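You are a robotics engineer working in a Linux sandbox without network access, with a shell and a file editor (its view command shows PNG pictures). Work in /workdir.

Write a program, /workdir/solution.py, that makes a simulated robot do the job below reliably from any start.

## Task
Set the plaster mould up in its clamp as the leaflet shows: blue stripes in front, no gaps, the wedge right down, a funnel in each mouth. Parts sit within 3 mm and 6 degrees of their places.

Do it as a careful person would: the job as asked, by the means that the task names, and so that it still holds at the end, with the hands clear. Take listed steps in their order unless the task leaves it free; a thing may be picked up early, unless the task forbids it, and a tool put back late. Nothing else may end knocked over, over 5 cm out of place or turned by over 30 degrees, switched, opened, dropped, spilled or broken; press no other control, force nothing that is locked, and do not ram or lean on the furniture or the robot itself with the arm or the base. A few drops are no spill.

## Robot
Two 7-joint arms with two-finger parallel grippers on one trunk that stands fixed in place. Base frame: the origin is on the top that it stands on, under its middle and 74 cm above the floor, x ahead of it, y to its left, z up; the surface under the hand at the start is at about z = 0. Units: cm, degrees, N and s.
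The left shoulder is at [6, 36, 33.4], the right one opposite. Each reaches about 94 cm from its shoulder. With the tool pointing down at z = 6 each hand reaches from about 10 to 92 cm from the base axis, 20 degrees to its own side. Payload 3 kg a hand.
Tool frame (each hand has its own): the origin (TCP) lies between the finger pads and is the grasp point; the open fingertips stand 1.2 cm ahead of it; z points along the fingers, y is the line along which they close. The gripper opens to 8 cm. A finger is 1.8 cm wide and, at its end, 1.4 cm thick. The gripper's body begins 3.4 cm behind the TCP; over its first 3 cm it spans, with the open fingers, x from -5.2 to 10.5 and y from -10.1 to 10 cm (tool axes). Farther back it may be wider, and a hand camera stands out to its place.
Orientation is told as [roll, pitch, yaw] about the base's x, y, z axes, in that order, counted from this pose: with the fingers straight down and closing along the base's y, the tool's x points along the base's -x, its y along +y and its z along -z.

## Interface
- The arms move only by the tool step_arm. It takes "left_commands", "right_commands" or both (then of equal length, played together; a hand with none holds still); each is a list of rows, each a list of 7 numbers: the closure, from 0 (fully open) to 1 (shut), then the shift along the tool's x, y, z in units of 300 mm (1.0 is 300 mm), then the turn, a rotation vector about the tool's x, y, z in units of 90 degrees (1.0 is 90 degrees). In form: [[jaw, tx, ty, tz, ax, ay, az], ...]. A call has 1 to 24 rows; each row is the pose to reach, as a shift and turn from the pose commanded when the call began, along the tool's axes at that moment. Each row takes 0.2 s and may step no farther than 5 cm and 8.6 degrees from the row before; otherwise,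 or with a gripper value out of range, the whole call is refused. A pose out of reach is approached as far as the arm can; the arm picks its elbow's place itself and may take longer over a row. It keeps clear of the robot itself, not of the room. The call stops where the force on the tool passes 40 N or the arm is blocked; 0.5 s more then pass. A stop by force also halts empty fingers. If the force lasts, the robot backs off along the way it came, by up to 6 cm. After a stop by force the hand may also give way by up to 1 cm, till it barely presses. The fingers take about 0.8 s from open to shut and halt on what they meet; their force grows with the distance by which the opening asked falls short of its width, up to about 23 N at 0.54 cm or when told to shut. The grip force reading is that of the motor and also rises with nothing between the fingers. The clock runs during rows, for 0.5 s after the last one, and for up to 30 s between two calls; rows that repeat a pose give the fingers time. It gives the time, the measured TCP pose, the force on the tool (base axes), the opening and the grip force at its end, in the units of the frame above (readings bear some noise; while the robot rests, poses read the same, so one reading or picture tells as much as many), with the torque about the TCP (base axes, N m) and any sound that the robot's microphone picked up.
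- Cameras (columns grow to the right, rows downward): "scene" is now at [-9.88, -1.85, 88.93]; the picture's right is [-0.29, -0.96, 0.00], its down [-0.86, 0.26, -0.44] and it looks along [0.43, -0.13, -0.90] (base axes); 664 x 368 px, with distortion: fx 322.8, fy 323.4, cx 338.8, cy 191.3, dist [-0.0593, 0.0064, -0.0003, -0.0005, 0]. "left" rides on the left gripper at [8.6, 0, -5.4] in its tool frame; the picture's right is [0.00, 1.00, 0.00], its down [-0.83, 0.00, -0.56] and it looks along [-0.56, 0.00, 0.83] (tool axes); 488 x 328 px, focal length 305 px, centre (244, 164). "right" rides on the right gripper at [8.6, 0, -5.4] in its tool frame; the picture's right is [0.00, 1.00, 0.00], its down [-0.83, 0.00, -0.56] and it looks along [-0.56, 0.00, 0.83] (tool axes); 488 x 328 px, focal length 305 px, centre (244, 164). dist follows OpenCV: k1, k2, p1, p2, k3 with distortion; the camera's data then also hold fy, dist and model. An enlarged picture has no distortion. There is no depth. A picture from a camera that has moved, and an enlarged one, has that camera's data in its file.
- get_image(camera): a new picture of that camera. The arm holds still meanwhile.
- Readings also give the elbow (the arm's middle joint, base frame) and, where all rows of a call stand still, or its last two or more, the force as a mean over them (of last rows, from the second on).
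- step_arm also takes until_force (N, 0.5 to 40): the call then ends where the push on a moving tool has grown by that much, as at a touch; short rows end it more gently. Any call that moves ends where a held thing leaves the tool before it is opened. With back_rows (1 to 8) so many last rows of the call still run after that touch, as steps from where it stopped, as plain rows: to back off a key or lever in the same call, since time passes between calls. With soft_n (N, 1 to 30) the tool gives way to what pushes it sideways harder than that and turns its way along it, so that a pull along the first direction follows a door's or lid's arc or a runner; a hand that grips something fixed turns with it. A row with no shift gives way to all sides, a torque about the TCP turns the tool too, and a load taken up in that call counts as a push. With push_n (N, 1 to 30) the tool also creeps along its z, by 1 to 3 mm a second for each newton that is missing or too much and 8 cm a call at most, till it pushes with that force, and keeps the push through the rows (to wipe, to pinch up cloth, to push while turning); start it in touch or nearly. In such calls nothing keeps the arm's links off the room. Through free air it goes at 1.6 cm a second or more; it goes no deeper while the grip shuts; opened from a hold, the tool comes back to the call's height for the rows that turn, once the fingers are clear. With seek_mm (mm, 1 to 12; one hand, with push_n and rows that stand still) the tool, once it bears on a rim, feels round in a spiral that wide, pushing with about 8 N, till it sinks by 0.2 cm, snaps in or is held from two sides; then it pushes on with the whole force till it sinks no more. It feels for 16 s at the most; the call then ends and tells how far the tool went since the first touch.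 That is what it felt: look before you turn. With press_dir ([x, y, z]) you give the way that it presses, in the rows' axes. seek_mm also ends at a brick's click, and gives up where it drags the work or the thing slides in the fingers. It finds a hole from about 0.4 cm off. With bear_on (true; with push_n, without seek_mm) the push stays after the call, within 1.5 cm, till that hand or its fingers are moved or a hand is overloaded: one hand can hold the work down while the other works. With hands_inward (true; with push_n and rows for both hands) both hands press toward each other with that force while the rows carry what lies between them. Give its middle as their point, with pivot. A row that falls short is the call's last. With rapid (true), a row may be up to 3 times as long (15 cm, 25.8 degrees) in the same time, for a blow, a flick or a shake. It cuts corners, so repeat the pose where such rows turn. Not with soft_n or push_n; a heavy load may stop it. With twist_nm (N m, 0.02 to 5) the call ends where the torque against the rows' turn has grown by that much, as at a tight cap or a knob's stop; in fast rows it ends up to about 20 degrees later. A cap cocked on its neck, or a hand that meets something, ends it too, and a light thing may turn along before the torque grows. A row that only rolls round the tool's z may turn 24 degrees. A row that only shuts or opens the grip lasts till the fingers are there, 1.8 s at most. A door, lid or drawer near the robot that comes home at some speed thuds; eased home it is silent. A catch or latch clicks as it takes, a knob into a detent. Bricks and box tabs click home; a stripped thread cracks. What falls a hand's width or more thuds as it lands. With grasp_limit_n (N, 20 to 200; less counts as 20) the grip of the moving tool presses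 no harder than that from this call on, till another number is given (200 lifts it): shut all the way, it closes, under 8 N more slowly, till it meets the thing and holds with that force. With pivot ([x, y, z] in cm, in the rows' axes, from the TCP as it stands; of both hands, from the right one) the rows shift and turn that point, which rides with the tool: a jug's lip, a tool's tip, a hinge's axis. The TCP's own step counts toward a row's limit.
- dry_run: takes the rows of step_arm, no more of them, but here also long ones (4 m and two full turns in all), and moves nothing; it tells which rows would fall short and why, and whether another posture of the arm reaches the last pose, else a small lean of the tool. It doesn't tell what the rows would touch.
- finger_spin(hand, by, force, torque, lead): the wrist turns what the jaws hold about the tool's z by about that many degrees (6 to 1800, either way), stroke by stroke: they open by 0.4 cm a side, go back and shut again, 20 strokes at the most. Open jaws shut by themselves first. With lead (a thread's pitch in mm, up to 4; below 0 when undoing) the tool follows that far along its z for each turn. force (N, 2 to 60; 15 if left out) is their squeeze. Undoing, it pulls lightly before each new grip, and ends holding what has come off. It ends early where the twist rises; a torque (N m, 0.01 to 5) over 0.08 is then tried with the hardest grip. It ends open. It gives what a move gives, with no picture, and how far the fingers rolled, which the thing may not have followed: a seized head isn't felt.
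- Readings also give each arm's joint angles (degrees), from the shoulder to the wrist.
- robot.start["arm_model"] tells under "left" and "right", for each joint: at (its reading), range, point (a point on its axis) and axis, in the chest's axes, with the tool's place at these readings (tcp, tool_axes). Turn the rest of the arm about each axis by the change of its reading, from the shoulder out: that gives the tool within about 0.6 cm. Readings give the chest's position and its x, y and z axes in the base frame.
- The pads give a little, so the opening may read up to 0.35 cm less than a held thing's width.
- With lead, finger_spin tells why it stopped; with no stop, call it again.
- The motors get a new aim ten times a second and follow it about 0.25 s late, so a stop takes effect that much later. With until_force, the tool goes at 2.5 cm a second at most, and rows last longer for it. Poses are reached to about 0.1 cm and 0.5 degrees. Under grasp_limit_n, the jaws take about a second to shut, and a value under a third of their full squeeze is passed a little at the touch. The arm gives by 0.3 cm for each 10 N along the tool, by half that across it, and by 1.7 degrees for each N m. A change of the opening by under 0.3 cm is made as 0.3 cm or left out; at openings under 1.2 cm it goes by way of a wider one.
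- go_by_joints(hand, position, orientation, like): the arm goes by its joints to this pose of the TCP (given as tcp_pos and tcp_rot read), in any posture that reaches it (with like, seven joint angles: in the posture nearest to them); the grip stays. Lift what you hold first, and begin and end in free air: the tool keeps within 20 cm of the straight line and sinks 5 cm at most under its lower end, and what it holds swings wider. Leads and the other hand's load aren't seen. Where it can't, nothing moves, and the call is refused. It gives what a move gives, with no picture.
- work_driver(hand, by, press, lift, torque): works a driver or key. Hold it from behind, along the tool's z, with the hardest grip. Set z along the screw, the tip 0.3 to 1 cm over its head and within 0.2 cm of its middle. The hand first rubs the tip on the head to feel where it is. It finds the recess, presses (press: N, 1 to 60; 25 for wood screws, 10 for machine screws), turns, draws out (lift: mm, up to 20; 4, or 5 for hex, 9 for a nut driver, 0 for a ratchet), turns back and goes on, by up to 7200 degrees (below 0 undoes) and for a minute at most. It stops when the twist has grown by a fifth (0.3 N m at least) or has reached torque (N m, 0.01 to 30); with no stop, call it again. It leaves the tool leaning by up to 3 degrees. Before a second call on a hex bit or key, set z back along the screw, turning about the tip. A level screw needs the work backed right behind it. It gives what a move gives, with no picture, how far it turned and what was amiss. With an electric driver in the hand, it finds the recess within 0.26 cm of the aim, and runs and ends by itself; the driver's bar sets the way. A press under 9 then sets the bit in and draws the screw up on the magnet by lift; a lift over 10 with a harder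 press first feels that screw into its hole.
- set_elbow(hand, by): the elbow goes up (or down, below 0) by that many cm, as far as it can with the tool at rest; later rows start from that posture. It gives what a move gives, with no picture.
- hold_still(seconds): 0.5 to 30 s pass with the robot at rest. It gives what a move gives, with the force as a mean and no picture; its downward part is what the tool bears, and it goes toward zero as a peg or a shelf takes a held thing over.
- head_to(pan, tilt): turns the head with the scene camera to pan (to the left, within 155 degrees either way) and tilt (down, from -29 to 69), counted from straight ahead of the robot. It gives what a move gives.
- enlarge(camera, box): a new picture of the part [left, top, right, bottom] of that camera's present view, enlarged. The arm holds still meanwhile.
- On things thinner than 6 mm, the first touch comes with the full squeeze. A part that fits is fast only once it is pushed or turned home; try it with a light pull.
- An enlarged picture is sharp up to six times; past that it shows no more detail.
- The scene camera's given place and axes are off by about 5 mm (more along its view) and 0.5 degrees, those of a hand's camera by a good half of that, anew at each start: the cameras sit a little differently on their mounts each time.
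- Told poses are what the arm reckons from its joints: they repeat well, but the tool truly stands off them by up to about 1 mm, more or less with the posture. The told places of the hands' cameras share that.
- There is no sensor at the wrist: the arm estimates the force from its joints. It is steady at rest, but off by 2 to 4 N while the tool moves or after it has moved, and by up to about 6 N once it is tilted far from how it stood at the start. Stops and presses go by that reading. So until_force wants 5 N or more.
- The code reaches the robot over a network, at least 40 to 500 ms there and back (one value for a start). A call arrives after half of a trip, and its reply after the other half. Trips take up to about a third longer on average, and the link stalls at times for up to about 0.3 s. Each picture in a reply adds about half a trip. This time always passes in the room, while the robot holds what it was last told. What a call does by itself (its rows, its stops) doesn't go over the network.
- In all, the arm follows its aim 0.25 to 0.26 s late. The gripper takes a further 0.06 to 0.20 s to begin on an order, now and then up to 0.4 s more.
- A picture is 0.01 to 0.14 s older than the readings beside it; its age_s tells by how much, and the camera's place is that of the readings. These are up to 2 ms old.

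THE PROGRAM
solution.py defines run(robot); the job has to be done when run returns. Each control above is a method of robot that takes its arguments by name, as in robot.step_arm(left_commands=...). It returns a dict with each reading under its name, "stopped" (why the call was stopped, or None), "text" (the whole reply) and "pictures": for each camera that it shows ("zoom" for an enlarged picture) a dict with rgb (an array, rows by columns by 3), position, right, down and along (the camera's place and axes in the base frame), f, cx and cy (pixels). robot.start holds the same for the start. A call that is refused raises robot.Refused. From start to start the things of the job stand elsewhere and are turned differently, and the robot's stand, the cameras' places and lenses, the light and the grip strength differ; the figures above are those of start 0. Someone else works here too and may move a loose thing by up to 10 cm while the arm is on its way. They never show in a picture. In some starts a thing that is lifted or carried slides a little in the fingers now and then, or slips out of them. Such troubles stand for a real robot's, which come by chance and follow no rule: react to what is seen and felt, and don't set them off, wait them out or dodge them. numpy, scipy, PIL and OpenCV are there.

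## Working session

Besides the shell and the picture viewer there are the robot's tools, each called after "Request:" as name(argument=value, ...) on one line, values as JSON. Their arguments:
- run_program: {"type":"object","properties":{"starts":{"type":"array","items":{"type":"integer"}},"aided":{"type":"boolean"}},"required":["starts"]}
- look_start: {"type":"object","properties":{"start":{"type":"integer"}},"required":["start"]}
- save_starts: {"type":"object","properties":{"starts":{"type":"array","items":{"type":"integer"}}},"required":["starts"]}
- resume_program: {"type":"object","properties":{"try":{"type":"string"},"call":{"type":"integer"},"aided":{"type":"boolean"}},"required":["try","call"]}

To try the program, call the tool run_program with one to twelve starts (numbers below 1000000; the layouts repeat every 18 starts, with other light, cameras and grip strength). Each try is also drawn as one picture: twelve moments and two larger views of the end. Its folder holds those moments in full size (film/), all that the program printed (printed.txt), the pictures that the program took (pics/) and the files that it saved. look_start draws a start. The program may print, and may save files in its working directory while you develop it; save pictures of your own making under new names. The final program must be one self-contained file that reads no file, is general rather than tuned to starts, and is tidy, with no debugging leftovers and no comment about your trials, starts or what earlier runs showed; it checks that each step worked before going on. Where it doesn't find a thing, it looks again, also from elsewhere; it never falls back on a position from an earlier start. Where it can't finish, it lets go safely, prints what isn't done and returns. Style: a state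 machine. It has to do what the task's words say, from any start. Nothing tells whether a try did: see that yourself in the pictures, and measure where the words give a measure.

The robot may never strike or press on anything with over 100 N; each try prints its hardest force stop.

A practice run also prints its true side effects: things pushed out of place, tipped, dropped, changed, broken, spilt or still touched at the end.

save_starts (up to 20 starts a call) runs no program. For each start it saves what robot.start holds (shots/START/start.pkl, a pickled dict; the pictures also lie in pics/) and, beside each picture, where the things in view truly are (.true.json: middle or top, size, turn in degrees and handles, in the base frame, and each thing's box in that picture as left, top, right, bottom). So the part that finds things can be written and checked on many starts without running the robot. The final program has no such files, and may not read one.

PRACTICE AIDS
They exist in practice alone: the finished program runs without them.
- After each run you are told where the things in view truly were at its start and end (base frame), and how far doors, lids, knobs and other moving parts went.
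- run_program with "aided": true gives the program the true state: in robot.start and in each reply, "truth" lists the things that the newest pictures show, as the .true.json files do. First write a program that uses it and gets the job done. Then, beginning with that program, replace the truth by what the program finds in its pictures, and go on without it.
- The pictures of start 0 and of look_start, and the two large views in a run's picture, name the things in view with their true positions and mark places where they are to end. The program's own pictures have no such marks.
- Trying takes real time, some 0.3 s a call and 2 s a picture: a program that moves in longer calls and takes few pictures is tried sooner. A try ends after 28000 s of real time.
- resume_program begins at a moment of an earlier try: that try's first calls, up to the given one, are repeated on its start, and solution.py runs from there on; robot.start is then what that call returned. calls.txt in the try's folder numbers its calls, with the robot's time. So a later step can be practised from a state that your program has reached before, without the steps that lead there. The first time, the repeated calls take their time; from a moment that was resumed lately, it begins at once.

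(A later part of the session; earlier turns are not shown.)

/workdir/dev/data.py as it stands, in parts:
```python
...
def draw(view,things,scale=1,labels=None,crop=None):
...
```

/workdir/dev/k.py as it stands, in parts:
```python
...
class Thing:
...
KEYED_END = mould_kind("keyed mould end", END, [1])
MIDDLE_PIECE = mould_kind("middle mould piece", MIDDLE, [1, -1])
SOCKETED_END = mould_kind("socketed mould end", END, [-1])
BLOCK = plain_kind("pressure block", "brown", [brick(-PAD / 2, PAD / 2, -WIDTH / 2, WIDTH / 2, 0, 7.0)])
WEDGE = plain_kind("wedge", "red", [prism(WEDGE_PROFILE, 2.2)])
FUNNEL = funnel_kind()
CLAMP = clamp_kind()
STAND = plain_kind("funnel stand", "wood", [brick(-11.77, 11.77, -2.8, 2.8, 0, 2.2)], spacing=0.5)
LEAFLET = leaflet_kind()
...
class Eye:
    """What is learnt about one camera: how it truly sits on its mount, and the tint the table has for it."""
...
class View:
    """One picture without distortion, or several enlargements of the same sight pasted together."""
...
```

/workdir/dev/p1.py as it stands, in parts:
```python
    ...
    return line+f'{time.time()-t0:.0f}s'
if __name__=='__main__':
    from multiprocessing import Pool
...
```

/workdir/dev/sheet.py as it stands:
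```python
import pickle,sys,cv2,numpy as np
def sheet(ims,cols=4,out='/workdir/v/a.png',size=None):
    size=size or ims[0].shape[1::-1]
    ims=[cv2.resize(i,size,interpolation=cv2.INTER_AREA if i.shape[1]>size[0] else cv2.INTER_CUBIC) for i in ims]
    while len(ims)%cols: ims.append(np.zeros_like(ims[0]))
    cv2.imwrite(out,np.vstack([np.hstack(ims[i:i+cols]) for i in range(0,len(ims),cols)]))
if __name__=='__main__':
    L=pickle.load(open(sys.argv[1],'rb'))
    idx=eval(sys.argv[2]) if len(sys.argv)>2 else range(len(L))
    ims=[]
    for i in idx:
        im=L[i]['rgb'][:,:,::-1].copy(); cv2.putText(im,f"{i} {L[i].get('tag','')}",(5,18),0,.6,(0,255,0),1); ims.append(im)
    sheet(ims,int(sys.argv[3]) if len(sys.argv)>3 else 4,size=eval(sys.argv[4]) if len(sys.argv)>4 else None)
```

View /workdir/runs/012_start10/film.png

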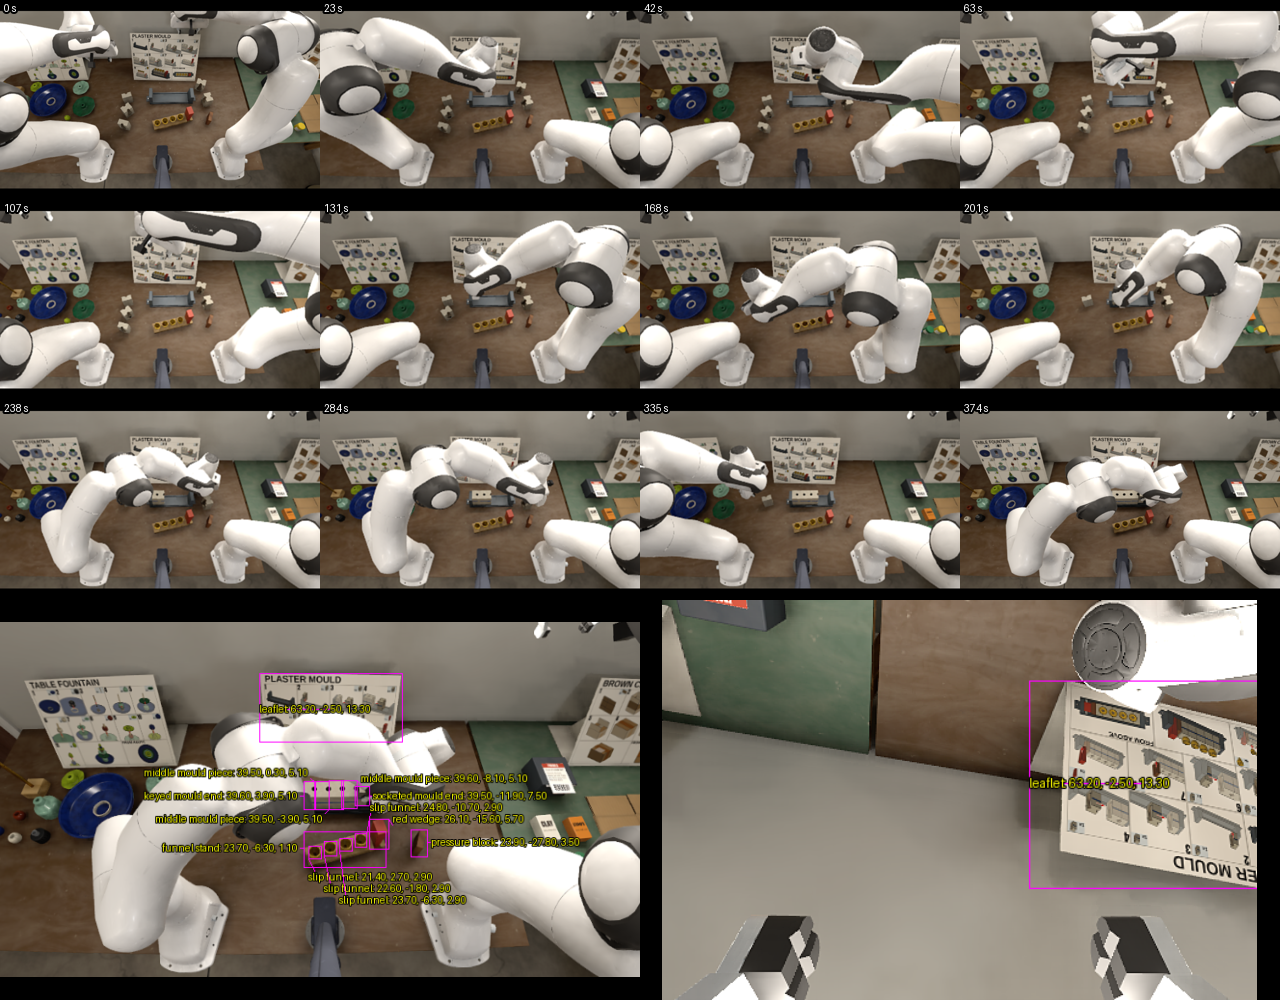

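```bash
cd /workdir/dev && cat > show.py <<'E'
"""show.py RUN n1,n2,.. [cols] [raw]"""
from data import *
KK={k.name:k for k in(KEYED_END,MIDDLE_PIECE,SOCKETED_END,BLOCK,WEDGE,FUNNEL,CLAMP,STAND,LEAFLET)}
def load(run):
    d=glob.glob(f'/workdir/runs/{run}*')[0]; out={}
    for r in pickle.load(open(d+'/views.pkl','rb')):
        v=View.__new__(View); v.eye=Eye(r['mount'],r['table'],True); v.robot_balls=r['balls']; v.told=r['told']; v.focal=r['focal']; v.middle=r['middle']; v.size=r['size']
        v.image=cv2.imdecode(r['jpg'],1)[:,:,::-1].astype(np.float32).copy(); v.things=[Thing(KK[n],p) for n,p in r['things']]; v.state=r['state']; v.truth=r['truth']; v.n=r['n']; out[r['n']]=v
    return out
if __name__=='__main__':
    V=load(sys.argv[1]); ims=[]
    for n in eval(sys.argv[2]+','):
        v=V[n]; im=draw(v,[] if len(sys.argv)>4 else v.things); cv2.putText(im,f'{n} {v.state}',(5,18),0,.6,(0,255,255),1); ims.append(im)
    sheet(ims,int(sys.argv[3]) if len(sys.argv)>3 else min(3,len(ims)))
E
grep "look F" ../runs/012_start10/log.txt | awk '{printf "%s ", $1}'; grep -E "in_place|hold d" ../runs/012_start10/log.txt | cut -c1-150; python3 show.py 012 70,73,77,86,221,225 3 raw
```

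```text
#18 #21 #24 #27 #30 #34 #37 #40 #43 #46 #49 #52 #55 #61 #64 #70 #73 #77 #86 #89 #92 #97 #100 #106 #110 #114 #123 #128 #131 #136 #139 #145 #148 #152 #161 #164 #167 #172 #175 #181 #185 #189 #198 #201 #204 #209 #212 #218 #221 #225    hold d [-0.02  0.05 -0.11] [-0.1  0.5 -0.3]  ERR[-0.17  0.11  0.24] dyaw0.3 keyed  tilt0
   hold d [-0.19 -0.01 -0.  ] [0.  0.3 0.2]  ERR[-0.07  0.09  0.2 ] dyaw0.2 keyed  tilt1
   hold d [-0.01 -0.03  0.02] [0.  0.2 0.1]  ERR[-0.02  0.05  0.28] dyaw0.1 keyed  tilt0
    in_place keyed [1.59 0.06 1.42][-0.   0.6  0.2] 0.30  ERR[-0.05  0.11  0.31] dyaw0.3 keyed  tilt0
   hold d [ 0.06  0.08 -0.1 ] [ 0.2  0.  -0.4]  ERR[-0.13  0.06  0.27] dyaw-0.2 middle tilt0
   hold d [-0.1  -0.06  0.03] [-0.1 -0.  -0.1]  ERR[-0.01  0.05  0.24] dyaw0.8 middle tilt0
   hold d [ 0.02  0.01 -0.02] [0.  0.1 0. ]  ERR[-0.03  0.03  0.27] dyaw-0.1 middle tilt0
    in_place middle[ 5.22 -0.02  1.36][ 0.1  0.6 -0.1] 0.28  ERR[-0.02  0.07  0.3 ] dyaw-0.0 middle tilt0
   hold d [ 0.01 -0.05 -0.02] [-0.1  0.2  0.3]  ERR[ 0.06  0.07 -0.01] dyaw-0.3 middle tilt0
   hold d [ 0.21  0.07 -0.03] [ 0.  -0.2 -0.1]  ERR[0.06 0.19 0.01] dyaw-0.2 middle tilt0
   hold d [-0.03 -0.01  0.03] [ 0.  -0.5  0.1]  ERR[0.07 0.1  0.02] dyaw-0.5 middle tilt0
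    in_place middle[ 9.36 -0.04  1.34][-0.3 -1.   0.1] 0.20  ERR[0.   0.18 0.05] dyaw-0.2 middle tilt0
   hold d [-0.2   0.04  2.55] [0.2 0.1 0.1]  ERR[-0.03  0.03 -0.04] dyaw-0.6 middle tilt0
   hold d [0.22 0.02 0.  ] [ 0.1 -0.1  0.1]  ERR[ 0.03  0.17 -0.01] dyaw-0.6 middle tilt0
   hold d [-0.01 -0.05 -0.  ] [-0.1 -0.4  0. ]  ERR[ 0.05  0.11 -0.04] dyaw-0.2 middle tilt0
    in_place middle[13.51 -0.02  1.35][-0.6 -0.5  0. ] 0.21  ERR[0.06 0.19 0.06] dyaw-0.2 middle tilt0
   hold d [-0.01 -0.05  0.05] [-0.4  0.5  0.1]  ERR[-0.02  0.1  -0.05] dyaw-0.6 socket tilt0
   hold d [ 0.08  0.11 -0.04] [ 0. -0.  0.]  ERR[0.07 0.11 0.02] dyaw-0.6 socket tilt1
   hold d [-0.09 -0.03 -0.83] [ -0.4 -75.7   0.4]  ERR[ 0.09 -2.16  1.68] dyaw-0.6 socket tilt0
```

View /workdir/v/a.png

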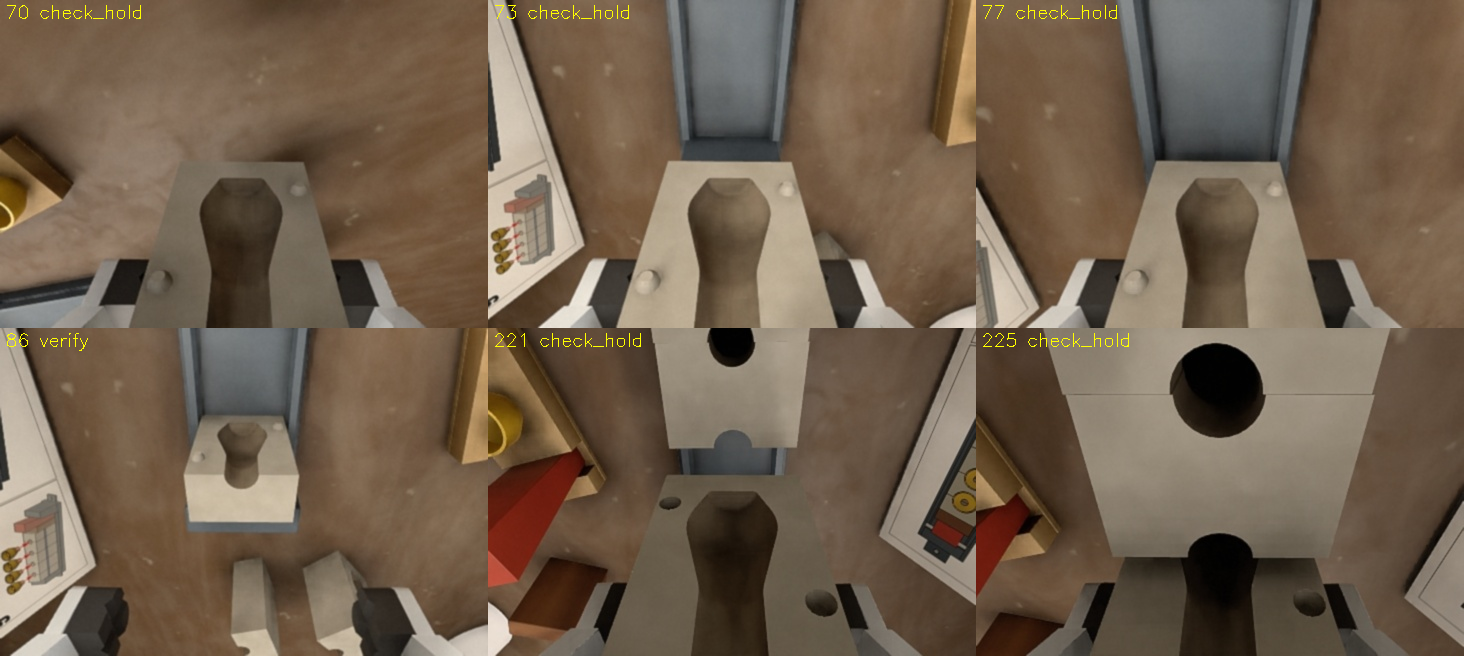

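```bash
cd /workdir; wc -l src/*.py; cat src/10_geometry.py src/20_kinematics.py
```

```text
  136 src/10_geometry.py
   62 src/20_kinematics.py
   85 src/30_shapes.py
  109 src/35_parts.py
  232 src/40_vision.py
  184 src/45_finding.py
   39 src/50_body.py
  104 src/55_robot.py
  224 src/60_planning.py
  145 src/65_bench.py
  294 src/70_job.py
 1614 total
import itertools
from collections import Counter
from contextlib import suppress
from dataclasses import dataclass, field, replace

import cv2
import numpy as np
from scipy.spatial import ConvexHull
from scipy.spatial.transform import Rotation

EX, EY, EZ = np.eye(3)
HANDS = ("left", "right")
TOOL_DOWN = np.diag([-1.0, 1.0, -1.0])


# ---------------------------------------------------------------- geometry (cm, degrees)

def unit(v):
    v = np.asarray(v, float)
    return v / np.maximum(np.linalg.norm(v, axis=-1, keepdims=True), 1e-12)


def turn(axis, degrees):
    """Rotation matrix about a unit axis, or a stack of them for an array of angles."""
    a = np.radians(np.asarray(degrees, float))[..., None, None]
    k = np.cross(np.eye(3), axis)
    return np.eye(3) + np.sin(a) * k + (1 - np.cos(a)) * (k @ k)


def rotation_vector(matrix):
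    return Rotation.from_matrix(matrix).as_rotvec(degrees=True)


def rotation_matrix(vector):
    return Rotation.from_rotvec(vector, degrees=True).as_matrix()


def frame(position=(0, 0, 0), rotation=np.eye(3)):
    position, rotation = np.asarray(position, float), np.asarray(rotation, float)
    out = np.zeros(np.broadcast_shapes(position.shape[:-1], rotation.shape[:-2]) + (4, 4))
    out[..., :3, :3], out[..., :3, 3], out[..., 3, 3] = rotation, position, 1
    return out


def inverse(pose):
    back = np.swapaxes(pose[..., :3, :3], -1, -2)
    return frame(-(back @ pose[..., :3, 3:])[..., 0], back)


def apply(pose, points):
    return np.asarray(points, float) @ np.swapaxes(pose[..., :3, :3], -1, -2) + (
        pose[:3, 3] if pose.ndim == 2 else pose[..., None, :3, 3])


def shifted(pose, shift):
    return frame(shift) @ pose


def raised(pose, height):
    return shifted(pose, (0, 0, height))


def heading(pose):
    return np.degrees(np.arctan2(pose[1, 0], pose[0, 0]))


def distance(a, b):
    return np.linalg.norm(a[:3, 3] - b[:3, 3])


def angle_between(a, b):
    return np.linalg.norm(rotation_vector(a[:3, :3].T @ b[:3, :3]))


def angle_of(u, v):
    return np.degrees(np.arccos(np.clip(np.dot(unit(u), unit(v)), -1, 1)))


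def angle_about(axis, u, v):
    """Signed angle that turns u towards v about the axis."""
    along = (u @ axis) * (v @ axis)
    return np.degrees(np.arctan2(np.cross(u, v) @ axis, (u * v).sum(-1) - along))


def blend(a, b, shares):
    """Poses on the straight way from a to b."""
    shares = np.asarray(shares, float)[:, None]
    spin = rotation_vector(a[:3, :3].T @ b[:3, :3])
    return frame(a[:3, 3] + shares * (b[:3, 3] - a[:3, 3]), a[:3, :3] @ rotation_matrix(shares * spin))


class Boxes:
    """Oriented boxes, each a pose and three half sizes."""

    def __init__(self, poses, halves):
        self.poses = np.asarray(poses, float).reshape(-1, 4, 4)
        self.halves = np.asarray(halves, float).reshape(-1, 3)

    @staticmethod
    def spanning(*spans):
        spans = np.array(spans, float).reshape(-1, 3, 2)
        return Boxes(frame(spans.mean(2)), (spans[..., 1] - spans[..., 0]) / 2)

    @staticmethod
    def joined(groups):
        groups = list(groups)
        return Boxes(np.concatenate([g.poses for g in groups]), np.concatenate([g.halves for g in groups]))

    def at(self, pose):
        return Boxes(pose @ self.poses, self.halves)

    def grown(self, by):
        return Boxes(self.poses, self.halves + by)

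    def gap_to_points(self, points):
        """Distance from each point to the nearest box."""
        outside = np.maximum(np.abs(apply(inverse(self.poses), points.reshape(-1, 3))) - self.halves[:, None], 0)
        return np.sqrt((outside ** 2 @ np.ones(3)).min(0)).reshape(points.shape[:-1])

    def gap(self, poses, other, enough=2.1):
        """For each pose of these boxes, a lower bound of their distance to the other boxes."""
        mine = np.reshape(poses, (-1, 1, 4, 4)) @ self.poses
        centres, reach = mine[..., :3, 3], (np.abs(mine[..., :3, :3]) @ self.halves[..., None])[..., 0] + enough
        middles, theirs = other.poses[:, :3, 3], (np.abs(other.poses[:, :3, :3]) @ other.halves[..., None])[..., 0]
        near = np.flatnonzero(((middles + theirs > (centres - reach).min((0, 1), initial=np.inf))
                               & (middles - theirs < (centres + reach).max((0, 1), initial=-np.inf))).all(1))
        n, i, j = np.nonzero(np.logical_and.reduce([
            np.abs(centres[..., k, None] - middles[near, k]) < reach[..., k, None] + theirs[near, k] for k in range(3)]))
        j = near[j]
        a, b = np.swapaxes(mine[n, i, :3, :3], 1, 2), np.swapaxes(other.poses[j, :3, :3], 1, 2)
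        axes = np.concatenate([a, b, unit(np.cross(a[:, :, None], b[:, None]).reshape(-1, 9, 3) + 1e-9)], 1)
        spans = np.concatenate([a * self.halves[i, :, None], b * other.halves[j, :, None]], 1)
        free = np.abs(axes @ (centres[n, i] - middles[j])[..., None]) - np.abs(axes @ np.swapaxes(spans, 1, 2)) @ np.ones((6, 1))
        out = np.full(len(mine), float(enough))
        np.minimum.at(out, n, free[..., 0].max(1, initial=-np.inf))
        return out
# ---------------------------------------------------------------- arm kinematics

def two_turns(outer, inner, start, end):
    """Both pairs of angles, about two square axes, that take start to end (nan where there is none)."""
    a, b = end @ outer, start @ inner
    rest = (start * start).sum(-1) - a * a - b * b
    side = np.sqrt(np.where(rest >= 0, rest, np.nan))[..., None] * np.cross(outer, inner)
    middle = a[..., None] * outer + b[..., None] * inner + np.stack([side, -side])
    return angle_about(outer, middle, end), angle_about(inner, start, middle)


class Chain:
    """The joints of one arm, as they lie when all of them read zero."""

    def __init__(self, model, chest):
        self.limits = np.array(model["range"], float)
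        self.axes = unit(np.array(model["axis"]) @ chest[:3, :3].T)
        self.points = apply(chest, model["point"])
        straight = self.links(-np.array(model["at"]))
        tool = frame(model["tcp"], Rotation.from_matrix(np.transpose(model["tool_axes"])).as_matrix())
        self.tool = straight[6] @ chest @ tool
        self.axes = np.einsum("nij,nj->ni", straight[:, :3, :3], self.axes)
        self.points = apply(straight, self.points[:, None])[:, 0]
        self.shoulder, self.wrist = self.points[0], self.points[4]

    def joint(self, i, angle):
        rotation = turn(self.axes[i], angle)
        return frame(self.points[i] - rotation @ self.points[i], rotation)

    def links(self, angles):
        out = [self.joint(0, angles[..., 0])]
        for i in range(1, 7):
            out.append(out[-1] @ self.joint(i, angles[..., i]))
        return np.stack(out, -3)

    def tool_pose(self, angles):
        return self.links(angles)[..., 6, :, :] @ self.tool

    def postures(self, pose, step=3.0):
        """All joint angles within the limits that give the pose, with the last joint in steps."""
        q7 = np.arange(self.limits[6, 0] + 1, self.limits[6, 1], step)
        body = pose @ inverse(self.tool) @ self.joint(6, -q7)
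        span = np.linalg.norm(apply(body, self.wrist[None])[:, 0] - self.shoulder, axis=-1)
        fore, upper = self.wrist - self.points[3], self.shoulder - self.points[3]
        cosine = (fore @ fore + upper @ upper - span ** 2) / (2 * np.linalg.norm(fore) * np.linalg.norm(upper))
        bend = np.degrees(np.arccos(np.where(np.abs(cosine) <= 1, cosine, np.nan)))
        q4 = angle_about(self.axes[3], fore, upper) % 360 - bend
        q5, q6 = two_turns(self.axes[4], self.axes[5],
                           apply(inverse(body), self.shoulder[None])[:, 0] - self.wrist,
                           apply(self.joint(3, -q4), self.shoulder[None])[:, 0] - self.wrist)
        lower = turn(self.axes[3], q4) @ turn(self.axes[4], q5) @ turn(self.axes[5], q6)
        ball = body[:, :3, :3] @ np.swapaxes(lower, -1, -2)
        upper_axis = ball @ self.axes[2]
        q1, q2 = two_turns(self.axes[0], self.axes[1], np.broadcast_to(self.axes[2], upper_axis.shape), upper_axis)
        rolled = np.swapaxes(turn(self.axes[0], q1) @ turn(self.axes[1], q2), -1, -2) @ ball
        q3 = angle_about(self.axes[2], self.axes[1], rolled @ self.axes[1])
        angles = np.stack(np.broadcast_arrays(q1, q2, q3, q4, q5, q6, q7), -1).reshape(-1, 7)
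        angles = (angles - self.limits[:, 0]) % 360 + self.limits[:, 0]
        return angles[(angles <= self.limits[:, 1]).all(1)]

    def slack(self, angles):
        return np.minimum(angles - self.limits[:, 0], self.limits[:, 1] - angles)
```

```bash
cd /workdir; cat src/30_shapes.py src/35_parts.py
```

```text
# ---------------------------------------------------------------- shapes

def brick(x0, x1, y0, y1, z0, z1):
    return np.array(list(itertools.product((x0, x1), (y0, y1), (z0, z1))), float)


def prism(profile, half_width):
    return np.array([(x, y, z) for x, z in profile for y in (-half_width, half_width)], float)


def arc(radius, z, x=0.0, start=0, end=360):
    a = np.radians(np.arange(start, end + 1, 15))
    return np.stack([x + radius * np.cos(a), radius * np.sin(a), np.full(len(a), z)], 1)


def lathe(*profile):
    return np.vstack([arc(radius, z)[:-1] for radius, z in profile])


def bounds(points):
    return np.stack([points.min(0), points.max(0)], 1)


class Shape:
    """A body of convex solids as a camera sees it: points along its edges and points on its skin."""

    def __init__(self, solids, lines=(), hollow=lambda points: np.zeros(len(points), bool), spacing=0.3):
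        hulls = [ConvexHull(solid) for solid in solids]
        self.planes = [np.unique(hull.equations.round(5), axis=0) for hull in hulls]
        self.corners = np.vstack(solids)
        self.centre = bounds(self.corners).mean(1)
        self.radius = np.linalg.norm(self.corners - self.centre, axis=1).max()
        edges = self.sample([edge for hull in hulls for edge in self.edges_of(hull)], spacing)
        points, normals = edges[:, 0], edges[:, 2:]
        first, second = (self.contains(points + 0.05 * unit(normals[:, i] - normals[:, 1 - i])) for i in (0, 1))
        outside = self.contains(points + 0.05 * unit(normals.sum(1)))
        drawn = [(a, b, normal, normal) for line, normal in lines for a, b in zip(line, line[1:])]
        marks = self.sample(drawn, spacing)
        edges = np.concatenate([edges[~(outside | first | second | hollow(points))], marks])
        self.points, self.tangents, self.normals = edges[:, 0], edges[:, 1], edges[:, 2:]
        self.drawn = np.arange(len(edges)) >= len(edges) - len(marks)
        self.sharp = self.drawn | ((self.normals[:, 0] * self.normals[:, 1]).sum(1) < 0.85)
        skin, facing = self.scatter(hulls)
        keep = ~self.contains(skin + 0.02 * facing) & ~hollow(skin)
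        self.skin, self.skin_normals = skin[keep], facing[keep]

    @staticmethod
    def edges_of(hull):
        for i, neighbours in enumerate(hull.neighbors):
            for j in neighbours[neighbours > i]:
                if hull.equations[i, :3] @ hull.equations[j, :3] < 0.9999:
                    a, b = hull.points[np.intersect1d(hull.simplices[i], hull.simplices[j])]
                    yield a, b, hull.equations[i, :3], hull.equations[j, :3]

    @staticmethod
    def sample(edges, spacing):
        rows = []
        for a, b, *normals in edges:
            count = max(1, round(np.linalg.norm(b - a) / spacing))
            rows += [(a + (b - a) * (i + 0.5) / count, unit(b - a), *normals) for i in range(count)]
        return np.array(rows).reshape(-1, 4, 3)

    @staticmethod
    def scatter(hulls, count=600):
        triangles = np.concatenate([hull.points[hull.simplices] for hull in hulls])
        normals = np.concatenate([hull.equations[:, :3] for hull in hulls])
        areas = np.linalg.norm(np.cross(triangles[:, 1] - triangles[:, 0], triangles[:, 2] - triangles[:, 0]), axis=1)
        dice = np.random.default_rng(0)
        chosen = dice.choice(len(areas), count, p=areas / areas.sum())
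        return np.einsum("ni,nij->nj", dice.dirichlet([1.5] * 3, count), triangles[chosen]), normals[chosen]

    def contains(self, points):
        return np.any([(points @ p[:, :3].T + p[:, 3]).max(1) < 1e-3 for p in self.planes], axis=0)

    def hides(self, points, eye):
        """Whether the body lies between each point and the eye."""
        rays = eye - points
        near = np.linalg.norm(np.cross(self.centre - points, unit(rays)), axis=1) < self.radius
        hidden = np.zeros(len(points), bool)
        for planes in self.planes if near.any() else ():
            height = points[near] @ planes[:, :3].T + planes[:, 3] + 0.02
            slope = rays[near] @ planes[:, :3].T + 1e-9
            enters = np.where(slope < 0, -height / slope, 0).max(1, initial=0)
            hidden[near] |= enters < np.where(slope > 0, -height / slope, 1).min(1, initial=1)
        return hidden
# ---------------------------------------------------------------- the things of the job
# Their frames follow the leaflet: x runs from the plain post to the slanted one, y to the back, z up.

WIDTH, HEIGHT, FLOOR = 5.6, 7.8, 1.2
END, MIDDLE, PAD = 3.0, 4.2, 2.0
MOUTH, STRIPE = 0.85, 4.45
CAVITY = ((MOUTH, HEIGHT), (MOUTH, 5.8), (1.5, 3.3), (1.5, 2.9), (0.9, 1.2))
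WEDGE_PROFILE = ((0, 0), (1.56, 0), (2.85, 10.4), (0, 10.4))
FUNNEL_SPOUT, FUNNEL_BOWL = ((0.55, 0), (0.75, 0.35), (0.75, 1.3)), ((1.15, 1.3), (1.75, 2.6), (1.75, 4.0))


@dataclass(eq=False)
class Kind:
    name: str
    colour: str
    shape: Shape
    boxes: Boxes


@dataclass(eq=False)
class Thing:
    kind: Kind
    pose: np.ndarray

    @property
    def centre(self):
        return apply(self.pose, self.kind.shape.centre)

    @property
    def boxes(self):
        return self.kind.boxes.at(self.pose)


def plain_kind(name, colour, solids, **details):
    return Kind(name, colour, Shape(solids, **details), Boxes.spanning(*map(bounds, solids)))


def mould_kind(name, thickness, open_sides):
    lines = []
    for side in open_sides:
        outline = [(y, z) for y, z in CAVITY] + [(-y, z) for y, z in CAVITY[::-1]]
        lines += [(np.array([(side * thickness / 2, y, z) for y, z in outline]), side * EX),
                  (arc(MOUTH, HEIGHT, side * thickness / 2, 90 * side, 90 * side + 180), EZ)]

    def hollow(points):
        radii, heights = np.array(CAVITY[::-1]).T
        radius = np.interp(points[:, 2], heights, radii, left=0)
        return np.any([np.hypot(points[:, 0] - side * thickness / 2, points[:, 1]) < radius for side in open_sides], 0)

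    body = brick(-thickness / 2, thickness / 2, -WIDTH / 2, WIDTH / 2, 0, HEIGHT)
    return plain_kind(name, "cream", [body], lines=lines, hollow=hollow)


def funnel_kind():
    bowl = Boxes.spanning((-1.75, 1.75, -0.7, 0.7, 1.5, 4.0))
    boxes = [Boxes.spanning((-0.6, 0.6, -0.6, 0.6, 0, 1.5))] + [bowl.at(frame(rotation=turn(EZ, 45 * i))) for i in range(4)]
    shape = Shape([lathe(*FUNNEL_SPOUT), lathe(*FUNNEL_BOWL)], lines=[(arc(1.57, 4.0), EZ)])
    return Kind("funnel", "yellow", shape, Boxes.joined(boxes))


def clamp_kind():
    rail = prism(((2.88, FLOOR), (3.6, FLOOR), (3.6, 2.0), (3.1, 2.0), (2.88, 1.65)), 11.15)[:, [1, 0, 2]] + 11.17 * EX
    slanted_post = prism(((22.35, FLOOR), (23.0, 6.6), (23.33, 7.2), (25.35, 7.2), (25.35, FLOOR)), 3.35)
    return plain_kind("clamp", "slate", [
        brick(-2, 25.35, -4, 4, 0, FLOOR), rail, rail * (1, -1, 1), brick(-2, 0, -3.35, 3.35, FLOOR, 7.7),
        slanted_post, brick(-4.1, -2, -2, 2, 0, 0.45), brick(25.35, 27.5, -2, 2, 0, 0.45)], spacing=0.5)


def leaflet_kind():
    lean = frame((0, 0, 0.75), turn(EX, -30))
    sheet = apply(lean, brick(-21, 21, 0, 0.1, 0, 29.7))
    return Kind("leaflet", "paper", Shape([sheet], spacing=1.0), Boxes.spanning((-21, 21, 0, 15, 0, 29.7)).at(lean))


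KEYED_END = mould_kind("keyed mould end", END, [1])
MIDDLE_PIECE = mould_kind("middle mould piece", MIDDLE, [1, -1])
SOCKETED_END = mould_kind("socketed mould end", END, [-1])
BLOCK = plain_kind("pressure block", "brown", [brick(-PAD / 2, PAD / 2, -WIDTH / 2, WIDTH / 2, 0, 7.0)])
WEDGE = plain_kind("wedge", "red", [prism(WEDGE_PROFILE, 2.2)])
FUNNEL = funnel_kind()
CLAMP = clamp_kind()
STAND = plain_kind("funnel stand", "wood", [brick(-11.77, 11.77, -2.8, 2.8, 0, 2.2)], spacing=0.5)
LEAFLET = leaflet_kind()

ENDS, MOULD_KINDS = (KEYED_END, SOCKETED_END), (KEYED_END, MIDDLE_PIECE, SOCKETED_END)


def about(point, axis, degrees):
    """A turn about the axis through the point, or a stack of them."""
    return frame(point) @ frame(rotation=turn(unit(axis), degrees)) @ frame(np.negative(point))


def flips(kind):
    return np.array([frame()] + [about(kind.shape.centre, axis, 180) for axis in np.eye(3)])


def symmetries(kind):
    """The turns, in its own frame, after which a thing is as good as before."""
    return about((0, 0, 0), EZ, np.arange(0, 360, 15)) if kind is FUNNEL else flips(kind) if kind is BLOCK else frame()[None]


def lookalikes(thing):
    """The thing itself and whatever could be mistaken for it at the same place."""
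    if thing.kind is WEDGE:
        tip, top = np.mean(WEDGE_PROFILE[:2], 0), np.mean(WEDGE_PROFILE[2:], 0)
        return [thing, Thing(WEDGE, thing.pose @ about((tip[0], 0, 0), (top[0] - tip[0], 0, top[1]), 180))]
    if thing.kind in MOULD_KINDS:
        return [Thing(kind, thing.pose @ flip) for kind in (ENDS if thing.kind in ENDS else [thing.kind]) for flip in flips(kind)]
    return [thing]
```

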